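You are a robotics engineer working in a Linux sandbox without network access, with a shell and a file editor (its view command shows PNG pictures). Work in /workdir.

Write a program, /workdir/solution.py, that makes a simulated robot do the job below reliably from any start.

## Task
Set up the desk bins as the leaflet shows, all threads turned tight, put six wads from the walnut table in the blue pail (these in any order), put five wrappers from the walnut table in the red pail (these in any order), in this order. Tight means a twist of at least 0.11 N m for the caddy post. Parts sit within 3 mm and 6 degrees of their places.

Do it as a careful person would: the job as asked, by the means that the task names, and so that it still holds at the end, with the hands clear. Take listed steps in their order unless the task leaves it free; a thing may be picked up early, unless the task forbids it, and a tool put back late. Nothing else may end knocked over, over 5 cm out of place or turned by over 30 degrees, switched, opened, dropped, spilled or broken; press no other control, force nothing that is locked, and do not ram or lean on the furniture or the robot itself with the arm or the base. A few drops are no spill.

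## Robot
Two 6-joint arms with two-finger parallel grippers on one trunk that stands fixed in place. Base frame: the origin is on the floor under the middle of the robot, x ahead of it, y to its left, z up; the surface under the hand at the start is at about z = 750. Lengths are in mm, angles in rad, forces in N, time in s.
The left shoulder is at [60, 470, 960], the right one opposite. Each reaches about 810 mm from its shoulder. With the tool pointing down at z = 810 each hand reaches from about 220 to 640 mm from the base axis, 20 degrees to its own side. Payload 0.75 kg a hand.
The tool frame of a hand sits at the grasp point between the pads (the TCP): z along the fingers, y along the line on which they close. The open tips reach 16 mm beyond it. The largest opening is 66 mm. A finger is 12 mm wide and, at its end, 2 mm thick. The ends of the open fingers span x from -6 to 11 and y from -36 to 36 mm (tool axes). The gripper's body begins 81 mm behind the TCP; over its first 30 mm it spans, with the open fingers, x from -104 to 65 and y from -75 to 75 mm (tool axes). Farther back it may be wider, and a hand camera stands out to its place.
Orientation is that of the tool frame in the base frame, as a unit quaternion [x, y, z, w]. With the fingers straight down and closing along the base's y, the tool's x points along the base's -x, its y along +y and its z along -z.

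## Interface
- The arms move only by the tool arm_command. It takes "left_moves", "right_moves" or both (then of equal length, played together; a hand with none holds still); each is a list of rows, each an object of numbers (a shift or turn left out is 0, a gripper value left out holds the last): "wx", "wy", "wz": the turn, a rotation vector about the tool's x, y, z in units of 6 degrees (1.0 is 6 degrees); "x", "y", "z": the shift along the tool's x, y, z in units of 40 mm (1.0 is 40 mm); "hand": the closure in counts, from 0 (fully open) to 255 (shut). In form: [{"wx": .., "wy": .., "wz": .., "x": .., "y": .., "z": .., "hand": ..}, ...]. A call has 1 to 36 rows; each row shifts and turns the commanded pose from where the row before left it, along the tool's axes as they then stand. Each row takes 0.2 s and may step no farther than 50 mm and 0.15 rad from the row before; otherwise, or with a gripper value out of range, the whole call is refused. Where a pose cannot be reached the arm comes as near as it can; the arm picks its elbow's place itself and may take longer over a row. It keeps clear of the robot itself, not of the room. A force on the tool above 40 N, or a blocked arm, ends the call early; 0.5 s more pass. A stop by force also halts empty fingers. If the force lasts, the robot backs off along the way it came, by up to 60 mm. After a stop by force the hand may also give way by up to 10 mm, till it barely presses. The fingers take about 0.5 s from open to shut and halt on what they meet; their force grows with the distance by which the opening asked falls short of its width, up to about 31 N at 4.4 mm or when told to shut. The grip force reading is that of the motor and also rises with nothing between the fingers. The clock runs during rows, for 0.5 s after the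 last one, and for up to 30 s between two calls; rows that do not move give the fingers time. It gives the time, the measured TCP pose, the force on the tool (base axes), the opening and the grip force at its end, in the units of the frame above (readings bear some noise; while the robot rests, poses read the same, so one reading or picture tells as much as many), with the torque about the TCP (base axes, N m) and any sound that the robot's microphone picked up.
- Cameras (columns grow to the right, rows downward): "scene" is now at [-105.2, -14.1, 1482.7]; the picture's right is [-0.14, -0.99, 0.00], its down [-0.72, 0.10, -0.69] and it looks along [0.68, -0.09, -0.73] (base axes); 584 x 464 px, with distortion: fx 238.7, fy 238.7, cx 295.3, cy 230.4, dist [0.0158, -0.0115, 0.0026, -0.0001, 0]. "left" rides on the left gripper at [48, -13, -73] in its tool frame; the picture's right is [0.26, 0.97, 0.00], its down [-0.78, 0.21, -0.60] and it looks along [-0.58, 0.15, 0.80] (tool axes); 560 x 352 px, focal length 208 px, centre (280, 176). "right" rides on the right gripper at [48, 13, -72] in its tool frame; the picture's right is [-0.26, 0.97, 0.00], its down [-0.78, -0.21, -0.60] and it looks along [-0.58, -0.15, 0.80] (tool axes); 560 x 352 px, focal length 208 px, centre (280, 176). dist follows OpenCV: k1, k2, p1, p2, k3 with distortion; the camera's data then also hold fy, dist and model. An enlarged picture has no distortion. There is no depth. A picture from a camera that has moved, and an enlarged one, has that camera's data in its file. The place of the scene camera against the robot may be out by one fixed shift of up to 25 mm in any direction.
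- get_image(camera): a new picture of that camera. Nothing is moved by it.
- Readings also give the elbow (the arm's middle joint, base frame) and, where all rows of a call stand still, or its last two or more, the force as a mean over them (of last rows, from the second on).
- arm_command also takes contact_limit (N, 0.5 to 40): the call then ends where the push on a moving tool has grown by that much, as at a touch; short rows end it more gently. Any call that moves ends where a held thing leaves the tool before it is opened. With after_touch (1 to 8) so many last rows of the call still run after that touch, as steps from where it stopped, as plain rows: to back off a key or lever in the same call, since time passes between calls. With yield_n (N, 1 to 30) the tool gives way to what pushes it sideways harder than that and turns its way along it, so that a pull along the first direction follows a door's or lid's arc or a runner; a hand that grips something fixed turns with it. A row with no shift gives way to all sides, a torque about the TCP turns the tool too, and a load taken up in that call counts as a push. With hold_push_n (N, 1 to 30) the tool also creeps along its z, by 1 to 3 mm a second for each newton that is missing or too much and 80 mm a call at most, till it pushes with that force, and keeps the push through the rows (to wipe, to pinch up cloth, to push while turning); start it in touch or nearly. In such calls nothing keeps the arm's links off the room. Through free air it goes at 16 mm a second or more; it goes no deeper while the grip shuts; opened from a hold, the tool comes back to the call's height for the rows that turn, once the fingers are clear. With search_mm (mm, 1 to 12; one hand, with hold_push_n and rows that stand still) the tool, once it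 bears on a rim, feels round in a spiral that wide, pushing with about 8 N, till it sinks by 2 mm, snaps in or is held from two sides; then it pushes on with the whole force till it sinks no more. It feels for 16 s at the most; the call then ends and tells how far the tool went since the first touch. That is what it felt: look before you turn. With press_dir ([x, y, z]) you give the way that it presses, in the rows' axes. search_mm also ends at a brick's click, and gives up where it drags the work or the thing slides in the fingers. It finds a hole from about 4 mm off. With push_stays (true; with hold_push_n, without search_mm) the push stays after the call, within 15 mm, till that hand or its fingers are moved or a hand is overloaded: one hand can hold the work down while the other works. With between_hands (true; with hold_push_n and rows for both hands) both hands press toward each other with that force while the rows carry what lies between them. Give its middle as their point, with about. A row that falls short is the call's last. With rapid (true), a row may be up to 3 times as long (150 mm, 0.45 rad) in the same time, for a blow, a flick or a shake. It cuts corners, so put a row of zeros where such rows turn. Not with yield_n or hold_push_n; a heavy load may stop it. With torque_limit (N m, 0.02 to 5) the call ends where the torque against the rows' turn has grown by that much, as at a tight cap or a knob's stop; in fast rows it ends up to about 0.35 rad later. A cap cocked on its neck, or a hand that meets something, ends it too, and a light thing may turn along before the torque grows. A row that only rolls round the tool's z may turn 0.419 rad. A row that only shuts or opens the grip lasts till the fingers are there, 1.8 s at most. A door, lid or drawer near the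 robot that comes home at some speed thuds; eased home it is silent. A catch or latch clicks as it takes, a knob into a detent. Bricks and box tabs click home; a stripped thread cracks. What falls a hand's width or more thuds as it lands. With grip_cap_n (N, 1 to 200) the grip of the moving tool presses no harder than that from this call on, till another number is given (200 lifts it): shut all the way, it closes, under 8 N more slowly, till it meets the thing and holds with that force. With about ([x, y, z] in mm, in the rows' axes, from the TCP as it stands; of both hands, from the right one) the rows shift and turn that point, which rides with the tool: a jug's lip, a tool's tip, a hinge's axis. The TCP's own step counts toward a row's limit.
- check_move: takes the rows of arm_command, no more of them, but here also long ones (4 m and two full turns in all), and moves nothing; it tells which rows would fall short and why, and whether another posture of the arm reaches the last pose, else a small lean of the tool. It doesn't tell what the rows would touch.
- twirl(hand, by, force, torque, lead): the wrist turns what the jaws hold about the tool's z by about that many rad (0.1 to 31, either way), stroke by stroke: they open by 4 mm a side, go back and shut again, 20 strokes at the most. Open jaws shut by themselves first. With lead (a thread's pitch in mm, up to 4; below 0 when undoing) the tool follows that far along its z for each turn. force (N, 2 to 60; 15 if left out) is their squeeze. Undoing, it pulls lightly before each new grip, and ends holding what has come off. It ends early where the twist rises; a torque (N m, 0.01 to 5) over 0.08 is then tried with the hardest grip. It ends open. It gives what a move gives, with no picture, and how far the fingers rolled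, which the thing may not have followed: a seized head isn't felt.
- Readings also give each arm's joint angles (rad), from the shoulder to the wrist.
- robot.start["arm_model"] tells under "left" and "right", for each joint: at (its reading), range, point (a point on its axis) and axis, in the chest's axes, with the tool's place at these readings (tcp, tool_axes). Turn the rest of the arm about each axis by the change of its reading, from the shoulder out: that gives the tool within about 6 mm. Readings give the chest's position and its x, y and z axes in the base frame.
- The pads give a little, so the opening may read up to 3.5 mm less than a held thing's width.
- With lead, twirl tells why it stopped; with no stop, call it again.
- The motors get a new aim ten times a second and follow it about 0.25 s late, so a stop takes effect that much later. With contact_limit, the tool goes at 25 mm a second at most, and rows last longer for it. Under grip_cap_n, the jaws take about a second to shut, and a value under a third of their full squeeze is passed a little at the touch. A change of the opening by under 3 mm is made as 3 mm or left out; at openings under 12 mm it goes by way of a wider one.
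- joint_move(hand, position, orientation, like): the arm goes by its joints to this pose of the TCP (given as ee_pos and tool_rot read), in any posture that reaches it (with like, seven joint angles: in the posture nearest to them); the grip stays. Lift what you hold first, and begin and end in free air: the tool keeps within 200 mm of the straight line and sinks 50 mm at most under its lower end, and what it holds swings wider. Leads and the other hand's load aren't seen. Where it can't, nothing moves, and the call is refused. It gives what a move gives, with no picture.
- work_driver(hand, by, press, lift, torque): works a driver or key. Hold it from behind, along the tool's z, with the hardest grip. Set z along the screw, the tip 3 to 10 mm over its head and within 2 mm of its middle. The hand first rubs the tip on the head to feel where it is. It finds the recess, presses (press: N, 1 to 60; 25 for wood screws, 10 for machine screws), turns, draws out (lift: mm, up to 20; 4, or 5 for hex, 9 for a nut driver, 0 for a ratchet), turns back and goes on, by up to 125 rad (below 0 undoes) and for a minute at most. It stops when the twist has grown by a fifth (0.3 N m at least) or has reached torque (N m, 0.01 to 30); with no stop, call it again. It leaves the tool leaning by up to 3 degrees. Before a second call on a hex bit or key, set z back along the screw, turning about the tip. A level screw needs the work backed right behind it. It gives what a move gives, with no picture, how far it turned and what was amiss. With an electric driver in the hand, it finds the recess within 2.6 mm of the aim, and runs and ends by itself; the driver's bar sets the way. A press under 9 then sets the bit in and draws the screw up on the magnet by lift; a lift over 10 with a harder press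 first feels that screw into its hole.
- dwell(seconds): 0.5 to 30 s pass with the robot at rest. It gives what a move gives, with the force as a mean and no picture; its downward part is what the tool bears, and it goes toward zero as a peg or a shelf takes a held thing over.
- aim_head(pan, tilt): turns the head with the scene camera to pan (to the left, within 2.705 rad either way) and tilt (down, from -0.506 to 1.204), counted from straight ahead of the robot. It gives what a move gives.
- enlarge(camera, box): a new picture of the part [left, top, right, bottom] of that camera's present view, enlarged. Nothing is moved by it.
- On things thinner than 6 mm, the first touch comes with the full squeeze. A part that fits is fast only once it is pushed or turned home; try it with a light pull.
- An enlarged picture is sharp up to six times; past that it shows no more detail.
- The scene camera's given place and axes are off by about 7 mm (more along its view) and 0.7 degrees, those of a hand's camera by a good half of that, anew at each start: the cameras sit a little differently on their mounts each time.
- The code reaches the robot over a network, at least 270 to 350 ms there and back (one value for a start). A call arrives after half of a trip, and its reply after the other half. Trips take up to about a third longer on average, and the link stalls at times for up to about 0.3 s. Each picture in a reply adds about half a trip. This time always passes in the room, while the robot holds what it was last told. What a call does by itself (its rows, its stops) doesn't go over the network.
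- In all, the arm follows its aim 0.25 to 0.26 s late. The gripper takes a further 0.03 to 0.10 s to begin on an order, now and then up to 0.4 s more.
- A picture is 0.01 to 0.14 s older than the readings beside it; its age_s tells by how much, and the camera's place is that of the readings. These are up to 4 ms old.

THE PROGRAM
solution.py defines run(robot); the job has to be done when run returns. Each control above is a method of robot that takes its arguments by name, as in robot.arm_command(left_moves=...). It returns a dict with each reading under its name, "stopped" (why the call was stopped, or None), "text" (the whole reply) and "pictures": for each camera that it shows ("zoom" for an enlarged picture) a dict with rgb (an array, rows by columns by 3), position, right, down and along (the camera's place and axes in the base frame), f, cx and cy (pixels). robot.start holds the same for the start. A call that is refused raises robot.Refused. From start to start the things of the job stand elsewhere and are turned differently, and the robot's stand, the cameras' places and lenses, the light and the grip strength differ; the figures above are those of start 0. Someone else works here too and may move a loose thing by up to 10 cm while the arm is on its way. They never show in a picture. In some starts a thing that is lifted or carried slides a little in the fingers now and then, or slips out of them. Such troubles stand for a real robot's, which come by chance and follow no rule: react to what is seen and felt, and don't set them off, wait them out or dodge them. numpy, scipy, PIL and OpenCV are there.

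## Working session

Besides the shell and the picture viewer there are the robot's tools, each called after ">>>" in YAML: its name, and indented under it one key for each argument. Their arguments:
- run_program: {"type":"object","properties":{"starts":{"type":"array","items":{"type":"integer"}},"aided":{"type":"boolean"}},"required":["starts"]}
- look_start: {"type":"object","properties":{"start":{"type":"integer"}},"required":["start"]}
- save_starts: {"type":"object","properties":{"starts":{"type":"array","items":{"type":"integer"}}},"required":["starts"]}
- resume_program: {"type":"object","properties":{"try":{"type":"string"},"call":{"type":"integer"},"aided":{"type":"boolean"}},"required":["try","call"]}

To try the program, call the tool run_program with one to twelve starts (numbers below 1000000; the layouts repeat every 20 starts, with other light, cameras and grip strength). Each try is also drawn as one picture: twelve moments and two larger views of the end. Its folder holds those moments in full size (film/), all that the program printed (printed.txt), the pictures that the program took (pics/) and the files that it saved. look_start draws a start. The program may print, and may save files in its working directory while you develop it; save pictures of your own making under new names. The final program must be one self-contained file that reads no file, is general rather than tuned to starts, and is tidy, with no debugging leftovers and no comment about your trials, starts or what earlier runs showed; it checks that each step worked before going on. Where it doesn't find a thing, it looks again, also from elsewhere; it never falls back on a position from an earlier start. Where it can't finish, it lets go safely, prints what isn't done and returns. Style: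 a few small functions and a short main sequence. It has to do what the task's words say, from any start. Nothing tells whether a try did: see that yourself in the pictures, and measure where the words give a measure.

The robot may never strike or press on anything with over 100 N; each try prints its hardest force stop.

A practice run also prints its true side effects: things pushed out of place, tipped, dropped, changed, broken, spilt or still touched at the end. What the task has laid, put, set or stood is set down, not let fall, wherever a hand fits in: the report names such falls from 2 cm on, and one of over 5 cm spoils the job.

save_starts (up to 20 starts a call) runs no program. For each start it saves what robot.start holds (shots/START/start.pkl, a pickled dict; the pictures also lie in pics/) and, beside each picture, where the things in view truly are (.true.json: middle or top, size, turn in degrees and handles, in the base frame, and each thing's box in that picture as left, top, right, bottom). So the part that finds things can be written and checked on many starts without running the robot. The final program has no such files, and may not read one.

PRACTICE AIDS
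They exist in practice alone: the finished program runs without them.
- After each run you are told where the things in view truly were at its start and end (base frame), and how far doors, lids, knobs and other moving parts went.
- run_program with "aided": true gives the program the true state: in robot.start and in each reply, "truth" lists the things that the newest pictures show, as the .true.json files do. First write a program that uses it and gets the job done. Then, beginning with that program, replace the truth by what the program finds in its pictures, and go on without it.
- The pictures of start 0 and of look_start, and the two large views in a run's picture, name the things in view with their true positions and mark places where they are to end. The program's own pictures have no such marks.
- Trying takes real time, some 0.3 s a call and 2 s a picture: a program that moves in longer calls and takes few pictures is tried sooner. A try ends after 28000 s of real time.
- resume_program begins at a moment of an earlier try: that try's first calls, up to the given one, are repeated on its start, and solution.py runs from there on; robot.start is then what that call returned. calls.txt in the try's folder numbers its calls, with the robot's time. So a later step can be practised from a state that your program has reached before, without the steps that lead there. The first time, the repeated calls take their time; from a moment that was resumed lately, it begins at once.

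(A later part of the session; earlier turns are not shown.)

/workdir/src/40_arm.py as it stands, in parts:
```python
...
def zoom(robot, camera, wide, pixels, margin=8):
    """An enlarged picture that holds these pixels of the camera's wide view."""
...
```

```bash
cd /workdir && cat src/60_routes* src/70_handling*
```

```text
# ---------------------------------------------------------------- keeping clear

PLATFORM_X, PLATFORM_TOP = 210.0, 835.0


def box_points(*spans):
    points = block(*(np.linspace(a, b, 2 + int((b - a) / 25)) for a, b in spans))
    return points[((points == points.min(0)) | (points == points.max(0))).any(1)]


HAND_POINTS = np.vstack([box_points(*box) for box in HAND_BOXES])


class Room:
    """The table, the robot's platform, the leaflet and the things on the table."""

    def __init__(self, poses, leaflet):
        tubes = [(*apply(pose, [x, y, 0])[:2], middle, half, pose[2, 3] + bottom, pose[2, 3] + top)
                 for part, pose in poses.items() for x, y, middle, half, bottom, top in part.tubes]
        for a, b in zip(leaflet, np.roll(leaflet, 1, 0)):
            tubes += [(x + 12, y, 0, 15, TABLE, TABLE + 330) for x, y in np.linspace(a, b, 2 + int(np.linalg.norm(b - a) / 18))[1:]]
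        self.tubes = np.array(tubes, np.float32)

    def gaps(self, points, enough=40, table=TABLE):
        """The distance of each point from the nearest thing, as far as it is below enough."""
        x, y, z = np.moveaxis(points.astype(np.float32), -1, 0)
        platform = np.maximum(0.9 * (x - PLATFORM_X) + 0.4 * (z - TABLE), z - PLATFORM_TOP)
        gaps = np.minimum(np.minimum(z - table, platform), enough)
        least, most = points.min((0, 1), initial=1e4), points.max((0, 1), initial=-1e4)
        for middle_x, middle_y, middle, half, bottom, top in self.tubes:
            span = middle + half + enough
            if not (least[0] - span < middle_x < most[0] + span and least[1] - span < middle_y < most[1] + span):
                continue
            near = (abs(x - middle_x) < span) & (abs(y - middle_y) < span) & (z < top + enough)
            beside = abs(np.hypot(x[near] - middle_x, y[near] - middle_y) - middle) - half
            above = np.maximum(z[near] - top, bottom - z[near])
            gap = np.hypot(np.maximum(beside, 0), np.maximum(above, 0)) + np.minimum(np.maximum(beside, above), 0)
            gaps[near] = np.minimum(gaps[near], gap)
        return gaps

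    def clearance(self, arm, angles, opening, load=None, enough=40):
        """For each row of joint angles, how near the hand, the forearm and the load's points come to anything."""
        frames = arm.true_frames(np.reshape(angles, (-1, 6)))
        tip = np.vstack([finger_points(opening, 1), finger_points(opening, -1), np.empty((0, 3)) if load is None else load])
        forearm = apply(frames[2], block((0,), (0,), np.linspace(120, FOREARM, 5)))
        return np.min([self.gaps(apply(frames[-1], tip), enough, TABLE - 10).min(1),
                       self.gaps(apply(frames[-1], HAND_POINTS), enough + 4).min(1) - 4,
                       self.gaps(forearm, enough + 50).min(1) - 50], 0)


def load_points(arm):
    if arm.load is None:
        return None
    corners = arm.load.corners
    return apply(arm.load_pose, corners[::1 + len(corners) // 80])


def way_out(arm, pose, height, outreach):
    """Joint angles that lead from a pose straight up to this height, and then in to this distance from the shoulder."""
    top, outward = slide(z=max(height - pose[2, 3], 0)) @ pose, (pose - arm.shoulder)[:2, 3]
    inner = slide(*outward * min(outreach / np.linalg.norm(outward) - 1, 0)) @ top
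    return np.vstack([arm.line(pose, top), arm.line(top, inner)])


def route(room, arm, goal, margin):
    """The lowest way up, over and down to the goal's joint angles that keeps clear, else the clearest."""
    start, end = arm.pose, arm.true_frames(goal)[-1]
    at_ends = room.clearance(arm, [arm.angles, goal], arm.opening, load_points(arm), margin)
    options = []
    for height, outreach in itertools.product(min(start[2, 3], end[2, 3]) + np.arange(0, 360, 20), (np.inf, 560)):
        up, down = way_out(arm, start, height, outreach), way_out(arm, end, height, outreach)[::-1]
        over = np.linspace(up[-1], down[0], 2 + int(abs(down[0] - up[-1]).max() / 0.05))
        path = np.vstack([up, over, down])
        needed = np.repeat([0.7 * at_ends[0] - 1, margin - 1, 0.7 * at_ends[1] - 1], [len(up), len(over), len(down)])
        gaps = room.clearance(arm, path, arm.opening, load_points(arm), margin)
        if leeway(path).min() > -0.15 and abs(path[:, 5]).max() < HIGHEST[5]:
            if (gaps >= needed).all():
                return path
            options.append(((gaps - np.minimum(needed, 8)).min(), path))
    spare, path = max(options, key=lambda option: option[0], default=(-99, None))
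    if spare < -4:
        raise Trouble(f'the {arm.side} arm has no clear way')
    return path


def travel(bench, arm, goal, margin=22):
    """Takes the hand, and what it holds, to these joint angles."""
    if abs(goal - arm.angles).max() > 0.02:
        stopped = arm.follow(route(bench.room(), arm, goal, margin), 30 if arm.load else 42)
        if stopped:
            raise Trouble(f'the {arm.side} arm was stopped: {stopped}')


def park(bench, but=None):
    """Takes the empty hands out of the scene camera's sight."""
    for arm in bench.arms:
        if arm is not but and not arm.load and abs(arm.home - arm.angles).max() > 0.05:
            travel(bench, arm, arm.home)
            arm.rest_at(arm.home)


# ---------------------------------------------------------------- calibrating the arms

def views_onto(bench, arm, place, most_slant, ranges, margin):
    """Joint angles, drawn at random, that show this place to the hand's camera."""
    bearing, slant, roll, away = np.random.default_rng(len(arm.sightings)).uniform(
        (-np.pi, 0, -np.pi, ranges[0]), (np.pi, most_slant, np.pi, ranges[1]), (2500, 4)).T
    tools = (place @ spin(Z, bearing) @ spin(Y, slant) @ slide(z=away) @ DOWN @ spin(Z, roll)
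             @ spin(Y, 20 * DEG) @ slide(*-arm.mount[:3, 3]))
    angles = arm.angles_for(tools)
    good = (leeway(angles) > 0.1) & (abs(angles[:, 3]) < 1.3) & (tools[:, 2, 2] < -0.5) & (tools[:, 1, 3] * arm.sign > -200)
    angles = angles[good][:300]
    return angles[bench.room().clearance(arm, angles, 66, enough=margin + 1) > margin]


def viewpoints(bench, arm, count, margin):
    """Joint angles that show the caddy to the hand's camera, as unlike each other and the earlier ones as may be."""
    angles = views_onto(bench, arm, bench.poses[CADDY], 58 * DEG, (190, 380), margin)
    chosen = [sighting[0] for sighting in arm.sightings] or [arm.home]
    for _ in range(min(count, len(angles))):
        unlike = np.linalg.norm((angles[:, None] - chosen) * [1.5, 1.5, 1.5, 1.2, 1.2, 0.5], axis=2).min(1)
        chosen.append(angles[unlike.argmax()])
    return sorted(chosen[max(len(arm.sightings), 1):], key=lambda angles: angles[5])


def sight_caddy(bench, arm):
    """Finds the caddy in the hand's camera, and refits the arm's errors so that it lies where the scene camera saw it."""
    caddy, rough = bench.poses[CADDY], len(arm.sightings) < 3
    view = arm.look(apply(caddy, block((-150, 150), (-74, 74), (0, 30)) * (1.35 if rough else 1.05)))
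    guess = search(view, CADDY, [caddy @ spin(Z, turn * DEG) for turn in (-6, 0, 6)], 70)[1] if rough else caddy
    pose, share = fit([(view, CADDY)], guess, FREE, (14, 8, 4, 2, 1.2, 1.2) if rough else (6, 4, 2, 1.2, 1.2))
    if share > 0.6:
        arm.sightings.append((arm.angles, inverse(view.pose) @ pose, caddy))
        arm.calibrate()


def calibrate(bench, arm, count, margin):
    goal = len(arm.sightings) + count - 1
    for _ in range(3):
        for angles in viewpoints(bench, arm, goal + 1 - len(arm.sightings), margin):
            travel(bench, arm, angles, margin - 10)
            sight_caddy(bench, arm)
        if len(arm.sightings) >= goal:
            return park(bench)
    raise Trouble(f"the {arm.side} hand's camera does not find the caddy")


def get_ready(bench):
    for arm in bench.arms:
        start = arm.pose
        arm.follow(np.vstack([arm.line(start, slide(z=max(1040 - start[2, 3], 0)) @ start), arm.home]))
        arm.rest_at(arm.home)
    bench.aim_head()
    seen = bench.find_caddy(bench.overview(), FREE)
    bench.place_caddy(seen)
    bench.wide.pose = bench.poses[CADDY] @ inverse(seen) @ bench.wide.pose
    bench.survey()
    for arm in bench.arms:
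        arm.find_fingers()
        calibrate(bench, arm, 5, 60)


# ---------------------------------------------------------------- taking and setting down

STAND_OFF = 65.0
LEANS = np.arange(-60, 61, 10) * DEG
ALL_ROUND = np.arange(0, 360, 15) * DEG


@dataclass(eq=False)
class Grips:
    """Poses of the tool in a part's frame, the opening to come with, the widths that mean a hold, and each pose's cost.

    With sweep, the fingertips shut gently and stay on the table, to catch a thing that is widest at its foot.
    """
    poses: np.ndarray
    opening: float
    widths: tuple
    costs: np.ndarray = 0.0
    sweep: bool = False
    margin: float = 3.0

    def __post_init__(self):
        self.costs = self.costs + 1.5 * np.arccos(np.clip(-self.poses[:, 2, 2], -1, 1)) ** 2

    def upright(self):
        return Grips(self.poses[self.poses[:, 2, 2] < -0.99], self.opening, self.widths)


def from_above(places, leans=LEANS):
    """Tool poses at these places that close along their y, either way round, and lean about it."""
    return (np.reshape(places, (-1, 1, 1, 4, 4)) @ DOWN @ spin(Z, np.array([[0], [np.pi]])) @ spin(Y, leans)).reshape(-1, 4, 4)


def all_round(radius, z, slope=0.0):
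    return spin(Z, ALL_ROUND) @ slide(0, radius, z) @ spin(X, -slope)


def resting(poses, opening, height):
    """The tool poses, raised till the lower fingertip is at this height."""
    tips = apply(poses, block((-3.5, 8), (-opening / 2 - 2, opening / 2 + 2), (16,)))
    return slide(z=height - tips[..., 2].min(1)) @ poses


def litter_grips(turns):
    turn, offset = block(turns, (-5, 0, 5)).T
    poses = resting(from_above(slide(offset) @ spin(Z, turn)), 66, 2.5)
    return Grips(poses, 66, (12, 58), np.repeat(0.8 * turn ** 2 + abs(offset) / 30, 2 * len(LEANS)), sweep=True)


def sign_grips(side):
    """By an upper corner, with the hand leaning far out to that side and its camera low."""
    poses = slide(25 * side, 0, 41) @ spin(Z, np.pi * (side > 0)) @ DOWN @ spin(Y, np.array([-52, -56, -60]) * DEG)
    return Grips(poses, 13, (1.5, 7), np.array([1, 0, 0]), margin=0)


GRIPS = {'pail': Grips(from_above(all_round(56.2, 113, 4.4 * DEG), LEANS[1:-1]), 30, (0.3, 9)),
         'ring': Grips(resting(from_above(all_round(57.6, 0)), 0, 2), 34, (5, 16)),
         'knob': Grips(from_above(all_round(0, 24)[:12], LEANS[1:-1]), 62, (33, 43)),
         'post': Grips(from_above(all_round(0, 92)[:12], LEANS[2:-2]), 46, (17, 25)),
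         'sign': sign_grips(1),
         'wad': litter_grips(np.arange(-90, 76, 15) * DEG),
         'wrapper': litter_grips(np.arange(-30, 31, 10) * DEG)}


def grips_of(part):
    return BY_ONE_WALL if part is CADDY else GRIPS[part.name.split()[-1]]


def merits(bench, arm, part, place, grips, wanted):
    """How well each wanted grip serves with the part at this place; minus infinity where it does not."""
    merit = np.full(len(grips.poses), -np.inf)
    rows = np.flatnonzero(wanted)
    angles = arm.angles_for(place @ grips.poses[rows, None] @ slide(z=[0, -25, -STAND_OFF]))
    free = leeway(angles).min(1) * (np.ptp(angles, axis=1).max(1) < 1)
    rows, angles, free = rows[free > 0.02], angles[free > 0.02], free[free > 0.02]
    gaps = bench.room({part: place}).clearance(arm, angles, grips.opening, enough=12).reshape(-1, 3).min(1)
    merit[rows] = np.where(gaps > grips.margin, gaps / 12 + 2 * np.minimum(free, 0.3), -np.inf)
    return merit


def choose(bench, part, grips, arms, places=None, start=None):
    """The best arm, grip and place for taking the part from where it is, or from start, to one of the places; or None."""
    options = []
    for arm in arms:
        merit = merits(bench, arm, part, bench.poses[part] if start is None else start, grips, np.ones(len(grips.poses)))
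        merit += bench.chance.normal(0, 0.15 * min(bench.failures, 3), len(merit)) - grips.costs
        best = np.isfinite(merit) & (merit >= np.sort(merit)[-min(len(merit), 400 // len([0] if places is None else places) + 20)])
        for place in [None] if places is None else places:
            total = merit if place is None else merit + merits(bench, arm, part, place, grips, best)
            options.append((total.max(), arm, grips.poses[total.argmax()], place))
    merit, *choice = max(options, key=lambda option: option[0])
    return choice if np.isfinite(merit) else None


def choose_along(bench, part, grips, track):
    """The best arm and grip for leading the part along a track of poses; or None."""
    options = []
    for arm in bench.arms:
        jumps = abs(np.diff(arm.angles_for(track[:, None] @ grips.poses), axis=0)).max((0, 2))
        merit = np.where(jumps < 0.6, bench.chance.normal(0, 0.15 * min(bench.failures, 3), len(jumps)) - grips.costs, -np.inf)
        for place in track:
            merit += 2 * merits(bench, arm, part, place, grips, np.isfinite(merit)) / len(track)
        options.append((merit.max(), arm, grips.poses[merit.argmax()]))
    merit, *choice = max(options, key=lambda option: option[0])
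    return choice if np.isfinite(merit) else None


def examine(bench, arm, part):
    """Measures a part with the hand's camera; tells whether it was where it had been thought to be."""
    guess = bench.poses[part]
    if part.name in ('wad', 'wrapper'):
        view = arm.look(apply(guess, circle(70, 10)))
        found = TableMap(view, guess[0, 3] + np.array([-75, 75]), guess[1, 3] + np.array([-75, 75]), bench.kit()).litter()
        pose = min((pose for name, pose in found if name == part.name), key=lambda pose: distance(pose, guess), default=None)
        if pose is not None:
            pose = on_table(*pose[:2, 3], yaw_of(guess) + (part.name == 'wrapper') * wrap(2 * (yaw_of(pose) - yaw_of(guess))) / 2)
    else:
        view, shape = arm.look(apply(guess, part.corners * [1.2, 1.2, 1])), bench.shape(part)
        if part in SIGNS:  # the hand's camera sees it edge on, and tells only how far ahead it is
            pose = match(arm.hide(bench.look(apply(guess, circle(60, 20))), whole_hand=True), shape, guess)
            pose = pose if pose is None else fit([(view, shape)], pose, AHEAD, (6, 3, 1.5))[0]
        else:
            pose = match(view, shape, guess)
    if pose is None:
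        raise Trouble(f'the {part.name} is no longer where it was')
    bench.poses[part] = pose
    return distance(pose, guess) < 15 and abs(wrap(yaw_of(pose) - yaw_of(guess))) < 20 * DEG


def close_in(bench, arm, part, grips, grip):
    """Brings the open fingers round the part and shuts them; gives False if it has moved and must be thought over."""
    park(bench, but=arm)
    arm.grip(66)
    travel(bench, arm, arm.angles_for(bench.poses[part] @ grip @ slide(z=-STAND_OFF)))
    if not examine(bench, arm, part):
        return False
    tool = bench.poses[part] @ grip
    arm.grip(grips.opening)
    arm.go(tool @ slide(z=-28))
    arm.settle(tool @ slide(z=-28), 3.5 if grips.sweep else 1.5)
    arm.go(tool, 8, contact_limit=10)
    if np.linalg.norm(change_between(arm.pose, tool)[:3]) > 7:
        arm.go(tool @ slide(z=-STAND_OFF))
        raise Trouble(f'the fingers met something on their way to the {part.name}')
    arm.load, arm.load_pose = part, inverse(arm.pose) @ bench.poses.pop(part)
    if grips.sweep:
        arm.press(10, [{}] * 6 + [{'hand': 255}] + [{}] * 8, grip_cap_n=9)
    else:
        arm.grip(0, grip_cap_n=200)
    if not grips.widths[0] < arm.opening < grips.widths[1]:
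        release(bench, arm, grips.opening)
        raise Trouble(f'the fingers missed the {part.name}')
    return True


def take(bench, arm, part, grips, grip):
    if not close_in(bench, arm, part, grips, grip):
        return False
    start, width = arm.pose, arm.opening
    if arm.go(slide(z=15) @ start, 6) or arm.opening < max(grips.widths[0], width - 4):
        arm.go(start, 6, contact_limit=8)
        release(bench, arm, grips.opening)
        raise Trouble(f'the {part.name} did not come up')
    if part.sunk:
        arm.go(slide(z=part.sunk + 15) @ start, 10)
    return True


def between(start, end, count=12):
    return np.array([nudged(start, share * change_between(start, end)) for share in np.linspace(0, 1, count)])


def lead_to(bench, part, grips, goal):
    """Slides the part to the goal without lifting it; gives False if no grip serves all the way."""
    choice = choose_along(bench, part, grips, between(bench.poses[part], goal))
    if choice and close_in(bench, choice[0], part, grips, choice[1]):
        arm = choice[0]
        arm.follow(arm.angles_for(between(arm.pose @ arm.load_pose, goal) @ inverse(arm.load_pose)), 12)
        release(bench, arm, grips.opening)
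        bench.poses[part] = goal
    return bool(choice)


def release(bench, arm, opening):
    """Lets go of the load where it is and backs out."""
    arm.relax()
    bench.poses[arm.load], arm.load = arm.pose @ arm.load_pose, None
    arm.grip(opening)
    arm.go(arm.pose @ slide(z=-45))


def locate_load(bench, arm, sunk=0.0):
    """Measures how the part lies in the hand, with the hand's camera and the scene camera together."""
    part, guess = replace(arm.load, sunk=sunk), arm.pose @ arm.load_pose
    corners = apply(guess, part.corners * 1.15)
    sights = [(arm.look(corners), part), (arm.hide(bench.look(corners), whole_hand=True), part)]
    spread = np.r_[4, 4, 4, 0.1, 0.1, 0.1]
    pose, share = fit(sights, guess, spread, (6, 4, 2, 1.2))
    if share < 0.55:
        pose, share = fit(sights, pose, 2 * spread, (16, 10, 6, 4, 2, 1.2))
    if share < 0.4:
        raise Trouble(f'the {part.name} is not seen in the hand')
    arm.load_pose = inverse(arm.pose) @ pose


def holding(arm, place, above=0.0):
    """The tool's pose that has the load so far above a place."""
    return slide(z=above) @ place @ inverse(arm.load_pose)


def set_down(bench, arm, place):
    opening = grips_of(arm.load).opening
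    travel(bench, arm, arm.angles_for(holding(arm, place, 22)))
    if arm.load in LOOSE:
        locate_load(bench, arm)
        arm.go(holding(arm, place, 12))
    arm.go(holding(arm, place, -1.5 if arm.load in LOOSE else 4), 8, contact_limit=8)
    release(bench, arm, opening)


def free_spots(bench, part, near, keep_out=None):
    """Bare places on the table for the part, the nearest to a point first."""
    spots = bench.map.bare_spots(min(part.radius + 12, 70))
    points = np.insert(spots, 2, TABLE + 10, axis=1)[:, None]
    spots = spots[bench.room({part: None}).gaps(points, 120, 0)[:, 0] > part.radius + 22]
    spots = spots[(spots[:, 0] > PLATFORM_X + part.radius + 25) & (spots[:, 0] < 700)]
    if keep_out is not None:
        spots = spots[depth_in(keep_out, spots) < -part.radius]
    return spots[np.argsort(np.linalg.norm(spots - near, axis=1))]


def shift_to(bench, part, spots, suits):
    """Moves the part to the first of the spots where it can be put so that it suits; gives False if there is none."""
    start, grips, refused = bench.poses[part], grips_of(part), []
    arms = [arm for arm in bench.arms if choose(bench, part, grips, [arm])]
    for spot in spots if arms else ():
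        if len(refused) < 25 and all(np.linalg.norm(spot - other) > 35 for other in refused):
            places = [place for place in on_table(*spot, yaw_of(start) + ALL_ROUND[::3]) if suits(place)]
            choice = choose(bench, part, grips, arms, places) if places else None
            if choice:
                arm, grip, place = choice
                if take(bench, arm, part, grips, grip):
                    set_down(bench, arm, place)
                return True
            refused.append(spot)
    return False


def in_easy_reach(arm, spots, farthest=540):
    away = np.linalg.norm(spots - arm.shoulder[:2, 3], axis=1)
    return (away > 270) & (away < farthest)


def pick_for(bench, part, grips, arm, places=None):
    """Takes the part with a grip that serves for one of the places, setting it down on the way if need be."""
    for _ in range(5):
        if arm.load is part:
            return
        if part not in bench.poses:
            raise Trouble(f'the {part.name} is not to be seen')
        choice = choose(bench, part, grips, [arm], places)
        if choice:
            take(bench, arm, part, grips, choice[1])
            continue
        for farthest in () if part.sunk else (540, 600, 660, 700):
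            spots = free_spots(bench, part, bench.poses[part][:2, 3])
            if shift_to(bench, part, spots[in_easy_reach(arm, spots, farthest)], lambda place: choose(bench, part, grips, [arm], places, place)):
                break
        else:
            raise Trouble(f'there is no way to take the {part.name}')
    raise Trouble(f'the {part.name} could not be taken')


def best_place(bench, arm, places):
    """The place that is best to reach with the load as it is held."""
    grip = Grips(inverse(arm.load_pose)[None], grips_of(arm.load).opening, ())
    return max(places, key=lambda place: merits(bench, arm, arm.load, place, grip, [True])[0])


def hand_over(bench, giver, taker, grips, meeting, place):
    """The taker takes the giver's load in the air, with a grip that serves for the place."""
    part = giver.load
    travel(bench, giver, giver.angles_for(holding(giver, meeting)))
    locate_load(bench, giver)
    giver.settle(holding(giver, meeting), 1.5)
    bench.poses[part] = giver.pose @ giver.load_pose
    choice = choose(bench, part, grips, [taker], place[None])
    if not (choice and close_in(bench, taker, part, grips, choice[1])):
        raise Trouble(f'the {part.name} cannot be handed over')
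    release(bench, giver, grips.opening)
    del bench.poses[part]
```

```bash
cd /workdir && cat src/75_caddy* src/80_steps* src/85_litter* src/90_main*
```

```text
# ---------------------------------------------------------------- bringing the caddy within reach of both arms

WORKPLACE = on_table(338, 0, -90 * DEG)
TURNING_X = 400.0
BY_BOTH_WELLS = Grips(from_above(slide(0, WELL_Y, 28) @ spin(Z, np.pi / 2), LEANS[2:-2]), 66, (50, 60))
BY_ONE_WALL = Grips(resting(from_above(slide([[-WELL_X], [WELL_X]], WELL_Y) @ all_round(54.5, 0)), 0, PLATE + 5), 26, (2.5, 10))
BY_ONE_WALL.costs += np.linalg.norm(BY_ONE_WALL.poses[:, :2, 3], axis=1) / 40
FOOTPRINT = box_points((-150, 150), (-74, 74), (10, 25))


def turn_to_go(pose):
    return wrap(yaw_of(WORKPLACE) - yaw_of(pose))


def caddy_lane(pose):
    """The outline of the ground that the caddy will cross, and that the hands need beside it."""
    areas = [apply(pose, FOOTPRINT * [1.1, 1, 1]), apply(WORKPLACE, FOOTPRINT * [1.25, 1.2, 1])]
    if abs(turn_to_go(pose)) > 35 * DEG:
        areas.append(circle(180, 0, TURNING_X))
    return cv2.convexHull(np.vstack(areas)[:, :2].astype(np.float32))[:, 0]


def clear_lane(bench):
    """Moves the small things out of the caddy's way, each to the side of the arm that will need it."""
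    lane = caddy_lane(bench.poses[CADDY])
    behind = bench.poses[CADDY][0, 3] + 40
    for _ in range(20):
        in_way = [part for part, pose in bench.poses.items() if part is not CADDY and part is not RACK and not part.sunk
                  and depth_in(lane, pose[None, :2, 3])[0] > -min(part.radius, 30) and pose[0, 3] < behind]
        if not in_way:
            return
        if not any(move_aside(bench, part, lane, wanted) for wanted in (True, False) for part in in_way):
            raise Trouble(f"the {in_way[0].name} is in the caddy's way")


def move_aside(bench, part, lane, to_its_side):
    arm = bench.arm_for(part)
    spots = free_spots(bench, part, np.array([330, 330 * arm.sign]) if to_its_side else bench.poses[part][:2, 3], lane)
    return shift_to(bench, part, spots[in_easy_reach(arm, spots)] if to_its_side else spots, lambda place: True)


def next_stages(pose):
    """Where the caddy might go next and by which grips, the best first."""
    x, y, yaw, turn = pose[0, 3], pose[1, 3], yaw_of(pose), turn_to_go(pose)
    if abs(turn) < 35 * DEG:
        yield WORKPLACE, BY_BOTH_WELLS
    else:
        for share in (1, 0.5):
            if x < TURNING_X + 40:
                yield on_table(TURNING_X, 0, yaw + share * np.clip(turn, -100 * DEG, 100 * DEG)), BY_BOTH_WELLS
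        yield on_table(TURNING_X, 0, yaw), BY_BOTH_WELLS
    for grips, step, share in itertools.product((BY_BOTH_WELLS, BY_ONE_WALL), (130, 70), (1, 0.4)):
        if x > TURNING_X + 20:
            yield on_table(max(x - step, TURNING_X), y * share, yaw), grips
    yield on_table(x + 15, y + np.sign(y) * 40, yaw), BY_ONE_WALL


def drag_once(bench):
    others = bench.room({CADDY: None, **dict.fromkeys(bench.mounted)})
    for goal, grips in next_stages(bench.poses[CADDY]):
        gaps = others.gaps(apply(between(bench.poses[CADDY], goal), FOOTPRINT), table=0).min(1)
        if gaps.min() > min(gaps[0] - 2, 8) and lead_to(bench, CADDY, grips, goal):
            return
    raise Trouble('there is no way to draw the caddy nearer')


def fetch_caddy(bench):
    for _ in range(8):
        pose = bench.poses[CADDY]
        if abs(pose[0, 3] - WORKPLACE[0, 3]) < 9 and abs(pose[1, 3]) < 15 and abs(turn_to_go(pose)) < 5 * DEG:
            return
        clear_lane(bench)
        drag_once(bench)
        park(bench)
        bench.survey()
    raise Trouble('the caddy does not come to its place')


# ---------------------------------------------------------------- the leaflet's steps

SEARCH = [(0, 0), (2, 0), (-2, 0), (0, 2), (0, -2), (2.5, 2.5), (-2.5, -2.5), (2.5, -2.5), (-2.5, 2.5)]
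STROKE = 2.85
PAIL_IN_WELL = GRIPS['pail'].upright()
TIGHT = 0.21  # N m as it is read, with the wrist's friction in it


def seat(bench, part):
    return bench.poses[CADDY] @ SEATS[part]


def any_way_round(place):
    return place @ spin(Z, ALL_ROUND[::2])


def height_above(arm, place):
    return (arm.pose @ arm.load_pose - place)[2, 3]


def check_caddy(bench, arm):
    """Looks where the caddy is, past the loaded hand; gives how it has moved."""
    caddy, shape = bench.poses[CADDY], bench.shape(CADDY)
    views = arm.look(apply(caddy, shape.corners)), arm.hide(bench.look(apply(caddy, shape.corners)), whole_hand=True)
    for view in views:
        view.hidden |= cv2.dilate(view.silhouette(arm.load, arm.pose @ arm.load_pose), disc(7))
    seen, share = fit([(view, shape) for view in views], caddy, ON_TABLE)
    if share < 0.45:
        raise Trouble('the caddy is no longer where it was')
    bench.place_caddy(seen)
    return seen @ inverse(caddy)


def line_up(bench, arm, place, above):
    """Holds the load square, so far above its place on the caddy; gives that place as it is now seen."""
    park(bench)
    aside = 0.15 * (place - seat(bench, POST))[:2, 3]
    travel(bench, arm, arm.angles_for(holding(arm, slide(*aside) @ place, above + 10)))
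    locate_load(bench, arm)
    place = check_caddy(bench, arm) @ place
    arm.go(holding(arm, place, above))
    arm.settle(holding(arm, place, above))
    return place


def push_down(arm, place, above, force):
    """Lowers the load to so far above its place and then bears on it; gives how high it has stayed."""
    arm.go(holding(arm, place, above), 4)
    arm.follow([arm.angles_for(holding(arm, place, above))], 5, push=force)
    return height_above(arm, place)


def put_in(bench, arm, place, mouth, force=3):
    """Brings the load past the mouth of its seat, which is so far above its place; it tries round about if it bears on the rim."""
    place = line_up(bench, arm, place, mouth + 6)
    for shift in SEARCH:
        aim = slide(*shift) @ place
        arm.go(holding(arm, aim, mouth + 4), 6)
        if push_down(arm, aim, mouth - 8, force) < mouth - 4.5:
            return aim
        arm.go(holding(arm, aim, mouth + 6), 6)
    raise Trouble(f'the {arm.load.name} does not go into its place')


def snap_home(arm, tool):
    """Bears down from this pose ever harder; tells whether a snap was heard."""
    for force in (12, 18, 24, 30, 35):
        if arm.snapped or arm.follow([arm.angles_for(tool)], 5, push=force):
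            break
    arm.relax()
    return arm.snapped


def let_go(bench, arm):
    """Lets go of the load and looks whether it has stayed in its seat."""
    part = arm.load
    release(bench, arm, grips_of(part).opening)
    bench.mounted.add(part)
    park(bench)
    bench.survey()
    pose = match(bench.look(apply(seat(bench, part), part.corners)), bench.shape(part), seat(bench, part))
    if pose is None or distance(pose, seat(bench, part)) > 6:
        bench.mounted.remove(part)
        raise Trouble(f'the {part.name} has not stayed in its seat')


def stand_in(bench, arm, places, mouth, force):
    """Puts the load in its seat and lets go once it is seen to be all the way down."""
    place = put_in(bench, arm, best_place(bench, arm, places), mouth)
    push_down(arm, place, 0.5, force)
    locate_load(bench, arm, hidden_foot(arm.load))
    if height_above(arm, place) > 3.5:
        arm.go(holding(arm, place, mouth + 6), 6)
        raise Trouble(f'the {arm.load.name} does not go all the way down')
    let_go(bench, arm)


def screw_tight(arm):
    """Turns the load clockwise, stroke by stroke, till the twist holds; gives how far it has turned."""
    turned, twists = 0.0, []
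    for _ in range(40):
        if arm.angles[5] > STROKE - 0.15:
            arm.grip(36)
            arm.roll(-STROKE, 0.4)
            arm.grip(0)
        before = arm.angles[5]
        if 0 < len(twists) < 5 or np.mean(twists[-3:] or 0) > 0.1:
            arm.roll(before + 0.13, 0.07)
            twists.append(arm.twist)
        else:
            twists = [0.0] if arm.roll(STROKE, 0.3, torque_limit=0.06) else []
        turned += arm.angles[5] - before
        if len(twists) > 3 and np.mean(twists[-3:]) > TIGHT:
            return turned
    raise Trouble('the post does not come tight')


def arm_to_mount(bench, part):
    """The arm that holds the part, or is nearer to its seat, or to the part itself where that hardly differs."""
    return min(bench.arms, key=lambda arm: -1 if arm.load is part else distance(arm.shoulder, seat(bench, part))
               + 0.15 * distance(arm.shoulder, bench.poses.get(part, WORKPLACE)))


def mount_post(bench):
    arm = bench.right
    pick_for(bench, POST, GRIPS['post'].upright(), arm, any_way_round(seat(bench, POST)))
    places = seat(bench, POST) @ spin(Z, np.arange(0, 360, 5) * DEG)
    put_in(bench, arm, places[abs(arm.angles_for(holding(arm, places))[:, 5] + STROKE - 0.2).argmin()], 14)
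    screw_tight(arm)
    let_go(bench, arm)


def mount_knob(bench):
    arm, places = arm_to_mount(bench, KNOB), any_way_round(seat(bench, KNOB))
    pick_for(bench, KNOB, GRIPS['knob'], arm, places)
    arm.snapped = False
    place = put_in(bench, arm, best_place(bench, arm, places), 11, 6)
    if not snap_home(arm, holding(arm, place)):
        arm.go(holding(arm, place, 25), 6)
        raise Trouble('the knob does not snap home')
    let_go(bench, arm)


def sight_owl(bench, pail):
    """Measures a pail's pose with its yaw; an owl that does not show is taken to be on the far side."""
    view = bench.look(apply(bench.poses[pail], pail.corners))
    pose, share = fit([(view, bench.shape(pail))], bench.poses[pail], ON_TABLE)
    if share < 0.5:
        raise Trouble(f'the {pail.name} is no longer where it was')
    owl = find_owl(view, pose)
    bench.poses[pail] = pose @ spin(Z, np.pi / 2 - yaw_of(pose)) if owl is None else owl
    return owl is not None


def mount_pail(bench, pail):
    arm, grips, places = arm_to_mount(bench, pail), GRIPS['pail'], any_way_round(seat(bench, pail))
    if pail in bench.poses and sight_owl(bench, pail) and choose(bench, pail, grips, [arm], places[:1]):
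        places = places[:1]
    pick_for(bench, pail, grips, arm, places)
    stand_in(bench, arm, places, WELL_TOP - PLATE, 0)


def face_front(bench, pail):
    """Turns the pail in its well till its owl looks to the front."""
    for _ in range(8):
        park(bench)
        seen = sight_owl(bench, pail)
        turn = wrap(yaw_of(seat(bench, pail)) - yaw_of(bench.poses[pail])) if seen else 120 * DEG
        if abs(turn) < 2.5 * DEG:
            return
        for share in (1, 0.5):
            if lead_to(bench, pail, PAIL_IN_WELL, bench.poses[pail] @ spin(Z, share * turn)):
                break
    raise Trouble(f"the {pail.name}'s owl does not come to the front")


def lay_ring(bench, ring):
    arm, places = arm_to_mount(bench, ring), any_way_round(seat(bench, ring))
    pick_for(bench, ring, GRIPS['ring'], arm, places)
    stand_in(bench, arm, places, 12, 0)


def press_ring(bench, ring):
    """The open fingers go into the ring as a cone, so that they push it straight down."""
    arm = arm_to_mount(bench, ring)
    tools = seat(bench, ring) @ from_above(all_round(0, -3)[:12], np.zeros(1))
    angles = arm.angles_for(tools)
    gaps = bench.room(dict.fromkeys((ring, BLUE_PAIL, RED_PAIL))).clearance(arm, angles, 66, enough=15)
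    tool = tools[np.argmax(gaps / 15 + np.minimum(leeway(angles), 0.3) - 0.05 * abs(angles[:, 5] - arm.angles[5]))]
    arm.grip(66)
    travel(bench, arm, arm.angles_for(tool @ slide(z=-45)))
    examine(bench, arm, ring)
    tool = bench.poses[ring] @ inverse(seat(bench, ring)) @ tool
    arm.snapped = False
    arm.go(tool, 6)
    snapped = snap_home(arm, tool)
    arm.grip(45)
    arm.go(tool @ slide(z=-50))
    if not snapped:
        raise Trouble(f'the {ring.name} does not snap home')


def mount_sign(bench, sign):
    """The right hand takes it from the rack; the left one puts the blue sign in, as only it has room there."""
    arm, place = bench.left if sign is BLUE_SIGN else bench.right, seat(bench, sign)
    meeting = seat(bench, POST) @ slide(0, -70, 205)
    if arm.load is not sign:
        pick_for(bench, sign, GRIPS['sign'], bench.right, (meeting if arm is bench.left else place)[None])
    if arm.load is not sign:
        hand_over(bench, bench.right, arm, sign_grips(-1), meeting, place)
    stand_in(bench, arm, [place], SLOT_TOP - PLATE, 3)


# ---------------------------------------------------------------- the litter

DEPTHS = np.arange(-45, 46, 5)
LOOKOUTS = on_table(*np.transpose([(520, 0), (340, 290), (340, -290), (600, 280), (600, -280), (360, 540), (360, -540), (620, 540), (620, -540)]))


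def way_into(bench, arm, pail, opening):
    """The tool's pose in the middle of the pail's mouth, and how deep it can go from there with this opening."""
    mouth = seat(bench, pail) @ slide(z=124)
    lean, roll = block(np.arange(0, 41, 8) * DEG, ALL_ROUND).T
    tools = slide(*mouth[:3, 3]) @ spin(Z, arm.bearing(mouth)) @ DOWN @ spin(Y, -lean) @ spin(Z, roll)
    angles = arm.angles_for(tools[:, None] @ slide(z=DEPTHS))
    gaps = bench.room().clearance(arm, angles, opening, load_points(arm), 8).reshape(len(tools), -1)
    steps = ((leeway(angles) > 0.05) & (gaps > 6)).cumprod(1).sum(1)
    best = np.argmax(steps - 0.5 * abs(angles[:, 0, 5] - arm.angles[5]))
    if DEPTHS[steps[best] - 1] < -15 or not steps[best]:
        raise Trouble(f'the {arm.side} hand does not reach into the {pail.name}')
    return tools[best], DEPTHS[steps[best] - 1]


def put_in_pail(bench, arm, pail):
    """Lowers the load into the pail as far as the fingers have room, and lets go."""
    opening = min(arm.opening + 10, 66)
    mouth, depth = way_into(bench, arm, pail, opening)
    park(bench)
    travel(bench, arm, arm.angles_for(mouth @ slide(z=DEPTHS[0])))
    mouth = check_caddy(bench, arm) @ mouth
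    arm.go(mouth @ slide(z=depth), 10)
    if arm.opening < grips_of(arm.load).widths[0]:
        raise Trouble(f'a {arm.load.name} has slipped out')
    arm.grip(opening)
    arm.load = None
    arm.go(mouth @ slide(z=-35))
    arm.grip(66)


def look_down_on(bench, place):
    """Seeks litter round a place with the nearer hand's camera."""
    arm = min(bench.arms, key=lambda arm: distance(arm.shoulder, place))
    angles = views_onto(bench, arm, place, 35 * DEG, (300, 380), 40)
    if len(angles):
        park(bench, but=arm)
        travel(bench, arm, angles[distance(arm.true_frames(angles)[-1] @ arm.mount, place).argmin()])
        view, span = arm.look(apply(place, circle(170, 0))), np.array([-190, 190])
        bench.note_litter(TableMap(view, place[0, 3] + span, place[1, 3] + span, bench.kit(), whole_table=True))


def easiest_piece(bench, name, arms):
    """The nearest piece of this kind that the first of the arms can take, or else the second; with the arm and the grip."""
    for arm in arms:
        for piece in sorted(bench.litter(name), key=lambda piece: distance(bench.poses[piece], arm.shoulder)):
            choice = choose(bench, piece, GRIPS[name], [arm])
            if choice:
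                return piece, *choice[:2]
    return None


def take_litter(bench, name, arms):
    """Takes a piece of this kind; where none is known, it looks again, and then with the hands' cameras."""
    if not bench.litter(name):
        park(bench)
        bench.survey()
    for lookout in (*LOOKOUTS, None):
        choice = easiest_piece(bench, name, arms)
        if choice:
            piece, arm, grip = choice
            return take(bench, arm, piece, GRIPS[name], grip)
        if lookout is not None:
            look_down_on(bench, lookout)
    raise Trouble(f'no further {name} is to be had')


def bin_piece(bench, name, pail):
    arms = bench.arms if pail is BLUE_PAIL else bench.arms[::-1]
    for _ in range(4):
        for arm in arms:
            if arm.load:
                return put_in_pail(bench, arm, pail)
        take_litter(bench, name, arms)
    raise Trouble(f'the {name} could not be taken')


# ---------------------------------------------------------------- the job

def recover(bench):
    """Feels what the hands still hold, takes the empty ones aside and looks at the table anew."""
    for arm in bench.arms:
        if arm.load and arm.grip(0) < grips_of(arm.load).widths[0]:
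            arm.load = None
    park(bench)
    bench.survey()


def attempt(bench, step, *arguments):
    for tries_left in range(7, -1, -1):
        try:
            return step(bench, *arguments)
        except Trouble:
            bench.failures += 1
            recover(bench)
            if not tries_left:
                raise


def refine_calibration(bench):
    for arm in bench.arms:
        calibrate(bench, arm, 5, 40)


STEPS = (('look round', get_ready),
         ('bring the caddy within reach', fetch_caddy),
         ('calibrate the arms', refine_calibration),
         ('screw the post tight', mount_post),
         ('snap the knob on', mount_knob),
         ('put the blue pail in', mount_pail, BLUE_PAIL),
         ('put the red pail in', mount_pail, RED_PAIL),
         ('turn the blue pail to the front', face_front, BLUE_PAIL),
         ('turn the red pail to the front', face_front, RED_PAIL),
         ('lay the yellow ring on', lay_ring, YELLOW_RING),
         ('snap the yellow ring home', press_ring, YELLOW_RING),
         ('lay the green ring on', lay_ring, GREEN_RING),
         ('snap the green ring home', press_ring, GREEN_RING),
         ('put the red sign in', mount_sign, RED_SIGN),
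         ('put the blue sign in', mount_sign, BLUE_SIGN),
         *((f'put wad {k + 1} in the blue pail', bin_piece, 'wad', BLUE_PAIL) for k in range(6)),
         *((f'put wrapper {k + 1} in the red pail', bin_piece, 'wrapper', RED_PAIL) for k in range(5)))


def run(robot):
    bench = Bench(robot)
    for number, (_, step, *arguments) in enumerate(STEPS):
        try:
            attempt(bench, step, *arguments)
        except Trouble as trouble:
            print(f'Stopped, as {trouble}. Not done:', '; '.join(name for name, *_ in STEPS[number:]))
            break
    park(bench)
```

```bash
cd /workdir && ls; ls dev; ls runs | tail -50 | tr '\n' ' '; cat dev/x3.py; cat dev/tr.sh; cat dev/pic.py; ls *.png 2>/dev/null; df -h . | tail -1; du -sh runs
```

```text
dev
pics
runs
shots
solution.py
src
start0
trace.txt
an1.py
an2.py
an3.py
an4.py
base.py
build.py
cal_005_start13.pkl
cal_005_start9.pkl
cams009.pkl
e1.py
e2.py
e3.py
e4.py
e5.py
e6.py
fitcaddy.py
fitfinger.py
kin.py
layouts.pkl
lib.py
m1.py
m2.py
mklay.py
mksight.py
mock.py
mont.py
off.py
pic.py
sight005.pkl
sight023.pkl
t1.py
t10.py
t11.py
t12.py
t13.py
t14.py
t15.py
t2.py
t3.py
t4.py
t5.py
t6.py
t7.py
t8.py
t9.py
tail.py
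tr.sh
vt.py
x1.py
x2.py
x3.py
010_start0 010_start7 011_start0 011_start7 012_start0 012_start7 013_start0 013_start4 014_start0 014_start4 015_start0 015_start4 016_start0 016_start4 017_start4 018_start4 019_start4 020_start4 021_start4 022_start0 022_start4 023_start0 023_start2 023_start4 024_start0 025_start0 026_start0 027_start0 028_start1 028_start3 029_start3 030_start3 031_start3 032_start3 033_start3 034_start3 035_start3 036_start3 037_start3 038_start3 039_start3 040_start3 041_start3 042_start3 043_start3 044_start3 045_start3 046_start3 047_start3 048_start3 def run(robot):
  try:
    b=begin(robot);steps(b,15);park(b);b.look(apply(b.poses[CADDY],b.shape(CADDY).corners))
    look_down_on(b,LOOKOUTS[0]);look_down_on(b,LOOKOUTS[3]);park(b)
  except SystemExit: pass
#!/bin/bash
# tr.sh RUN FROM TO [brief]
awk -F'[][]' -v a=$2 -v b=$3 '$2>=a && $2<=b' /workdir/runs/$1/trace.txt | grep -v "> examine\|= close_in\|= shift_to\|> release\|\]    joint" | if [ -n "$4" ]; then grep -v "settle" | awk '!/arm_c/ || /stopped|out of|sound|click/'; else cat; fi | sed 's/ \+/ /g; s/; the commanded pose.*//' | cut -c1-${W:-210}
#!/usr/bin/env python3
# pic.py RUN:CALL ... [cols]  -> /tmp/m.png of the enlarged pictures (or fit overlays with f prefix) of these calls
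import sys,glob,cv2,numpy as np,os
ims=[];cols=3;W=int(os.environ.get('W',480))
for a in sys.argv[1:]:
    if ':' not in a: cols=int(a);continue
    run,cs=a.split(':')
    for c in cs.split(','):
        if c[0]=='f':
            L=[cv2.imread(f) for f in sorted(glob.glob(f'/workdir/runs/{run}/fit{int(c[1:]):04d}_*.jpg'))]
        else:
            calls=[int(l.split()[0]) for l in open(f'/workdir/runs/{run}/calls.txt') if 'enlarge' in l]
            P=sorted(glob.glob(f'/workdir/runs/{run}/pics/*_zoom.png'),key=lambda f:int(os.path.basename(f).split('_')[0]))
            calls=calls[len(calls)-len(P):]
            L=[(255*(cv2.imread(P[calls.index(int(c))])/255.)**.75).astype(np.uint8)]
        for im in L:
            im=cv2.resize(im,(W,int(W*im.shape[0]/im.shape[1])),interpolation=cv2.INTER_AREA);cv2.putText(im,c,(4,16),0,.55,(0,255,0),2);ims.append(im)
h=max(i.shape[0] for i in ims);cols=min(cols,len(ims));M=np.zeros((-(-len(ims)//cols)*h,cols*W,3),np.uint8)
for k,i in enumerate(ims): M[k//cols*h:k//cols*h+i.shape[0],k%cols*W:k%cols*W+W]=i
if os.path.exists('/tmp/m.png'): os.remove('/tmp/m.png')
cv2.imwrite('/tmp/m.png',M)
/dev/vda        252G  2.7G   79G   4% /
1.3G	runs
```

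View /workdir/start0/pics/000_scene.png

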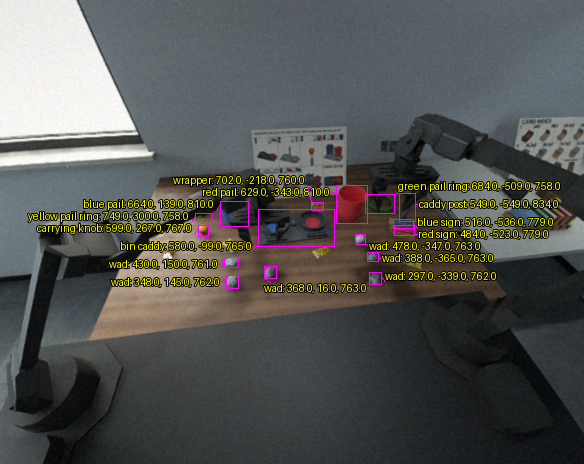

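```bash
cd /workdir && ls runs | head -30 | tr '\n' ' '; ls runs/001*/ runs/001*/pics | head -60; ls pics | head
```

```text
001_start0 003_start0 004_start0 005_start13 005_start9 006_start13 007_start0 008_start0 009_start20 009_start21 009_start22 009_start23 009_start24 009_start25 009_start26 009_start27 009_start28 009_start29 009_start30 009_start31 010_start0 010_start7 011_start0 011_start7 012_start0 012_start7 013_start0 013_start4 014_start0 014_start4 runs/001_start0/:
calls.txt
film
film.png
pics
printed.txt
solution.py

runs/001_start0/pics:
000_left.json
000_left.png
000_right.json
000_right.png
000_scene.json
000_scene.png
001_zoom.json
001_zoom.png
002_zoom.json
002_zoom.png
003_zoom.json
003_zoom.png
004_zoom.json
004_zoom.png
005_zoom.json
005_zoom.png
006_zoom.json
006_zoom.png
007_zoom.json
007_zoom.png
008_zoom.json
008_zoom.png
009_zoom.json
009_zoom.png
```

```bash
cd /workdir && cat runs/001_start0/calls.txt | cut -c1-200; python3 -c "
import cv2,glob,numpy as np
ims=[cv2.resize(cv2.imread(f),(440,350)) for f in sorted(glob.glob('runs/001_start0/pics/*zoom.png'))]
while len(ims)%3: ims.append(ims[0]*0)
cv2.imwrite('/tmp/m.png',np.vstack([np.hstack(ims[i:i+3]) for i in range(0,len(ims),3)]))"
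```

```text
1 0.2 s enlarge
2 0.7 s enlarge
3 1.2 s enlarge
4 1.7 s enlarge
5 2.2 s enlarge
6 2.6 s enlarge
7 3.2 s enlarge
8 3.7 s enlarge
9 4.2 s enlarge
```

View /tmp/m.png

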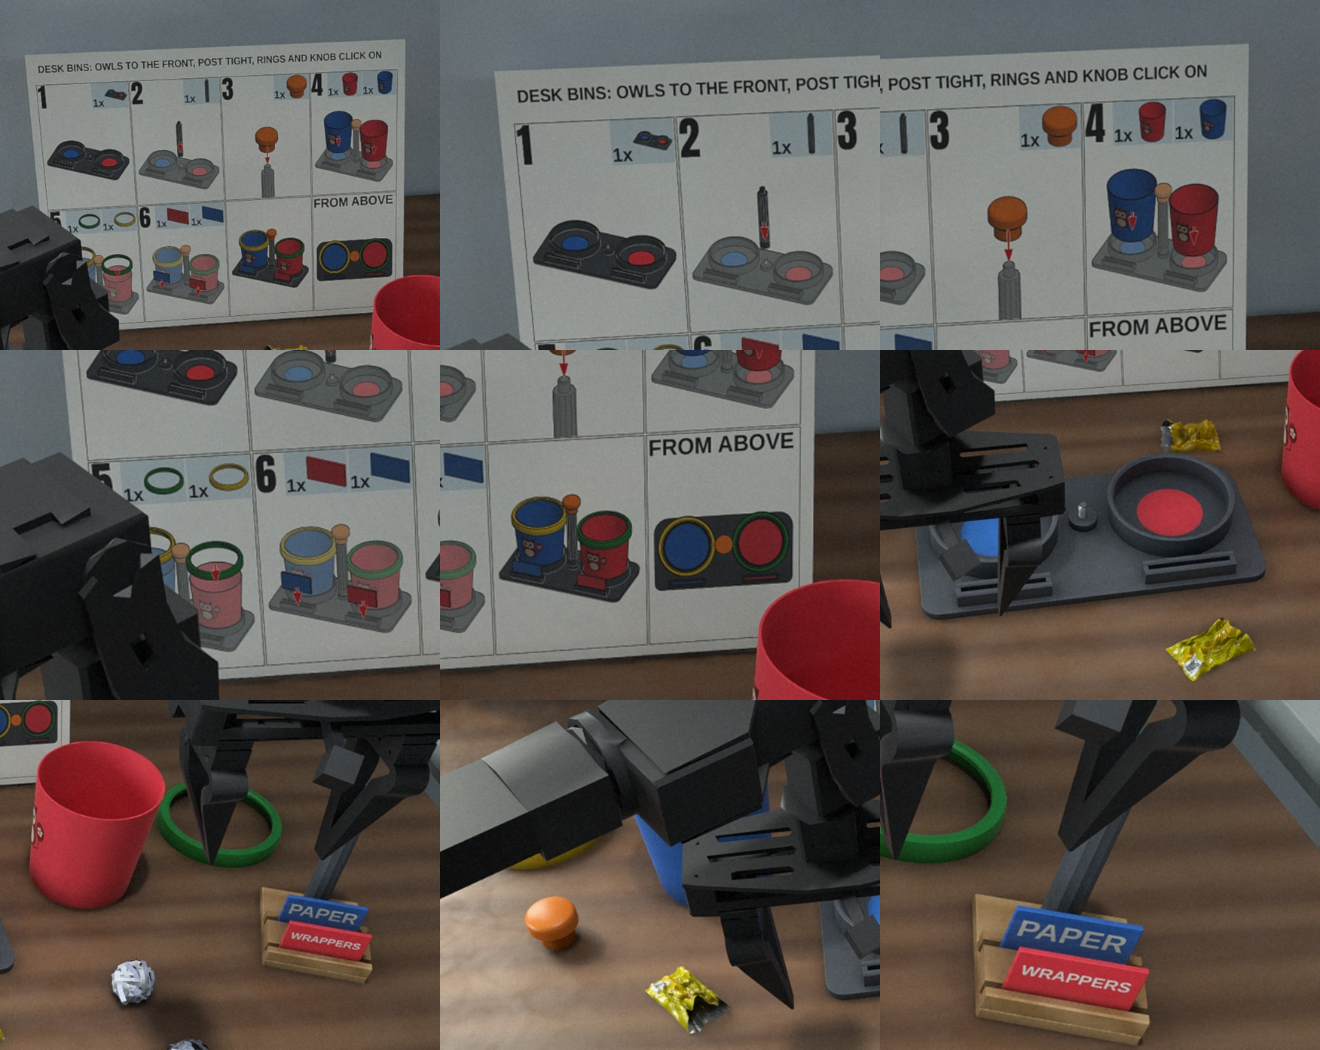

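```bash
cd /workdir && for d in runs/009_* runs/023_* runs/028_*; do echo $d $(stat -c %y $d/calls.txt | cut -c12-19) $(stat -c %y $d/solution.py | cut -c12-19) $(ls -t $d/pics | tail -1 | xargs -I{} stat -c %y $d/pics/{} | cut -c12-19) $(wc -l < $d/calls.txt); done; tail -3 runs/048_start3/calls.txt; cat runs/048_start3/printed.txt
```

```text
runs/009_start20 00:00:00 16:14:22 00:00:00 16
runs/009_start21 00:00:00 16:14:24 00:00:00 16
runs/009_start22 00:00:00 16:14:07 00:00:00 16
runs/009_start23 00:00:00 16:14:08 00:00:00 16
runs/009_start24 00:00:00 16:14:08 00:00:00 16
runs/009_start25 00:00:00 16:14:23 00:00:00 16
runs/009_start26 00:00:00 16:14:24 00:00:00 16
runs/009_start27 00:00:00 16:14:07 00:00:00 16
runs/009_start28 00:00:00 16:13:51 00:00:00 16
runs/009_start29 00:00:00 16:13:52 00:00:00 16
runs/009_start30 00:00:00 16:13:52 00:00:00 16
runs/009_start31 00:00:00 16:13:52 00:00:00 16
runs/023_start0 00:00:00 18:18:01 00:00:00 211
runs/023_start2 00:00:00 18:18:01 00:00:00 143
runs/023_start4 00:00:00 18:18:01 00:00:00 336
runs/028_start1 00:00:00 18:55:48 00:00:00 268
runs/028_start3 00:00:00 18:55:48 00:00:00 213
819 1557.5 s enlarge
820 1562.7 s arm_command
821 1563.7 s joint_move
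[643] trouble bin_piece wad blue pail : the fingers met something on their way to the wad
[682] trouble bin_piece wad blue pail : the wad is no longer where it was
[762] trouble bin_piece wrapper red pail : the wrapper did not come up
```

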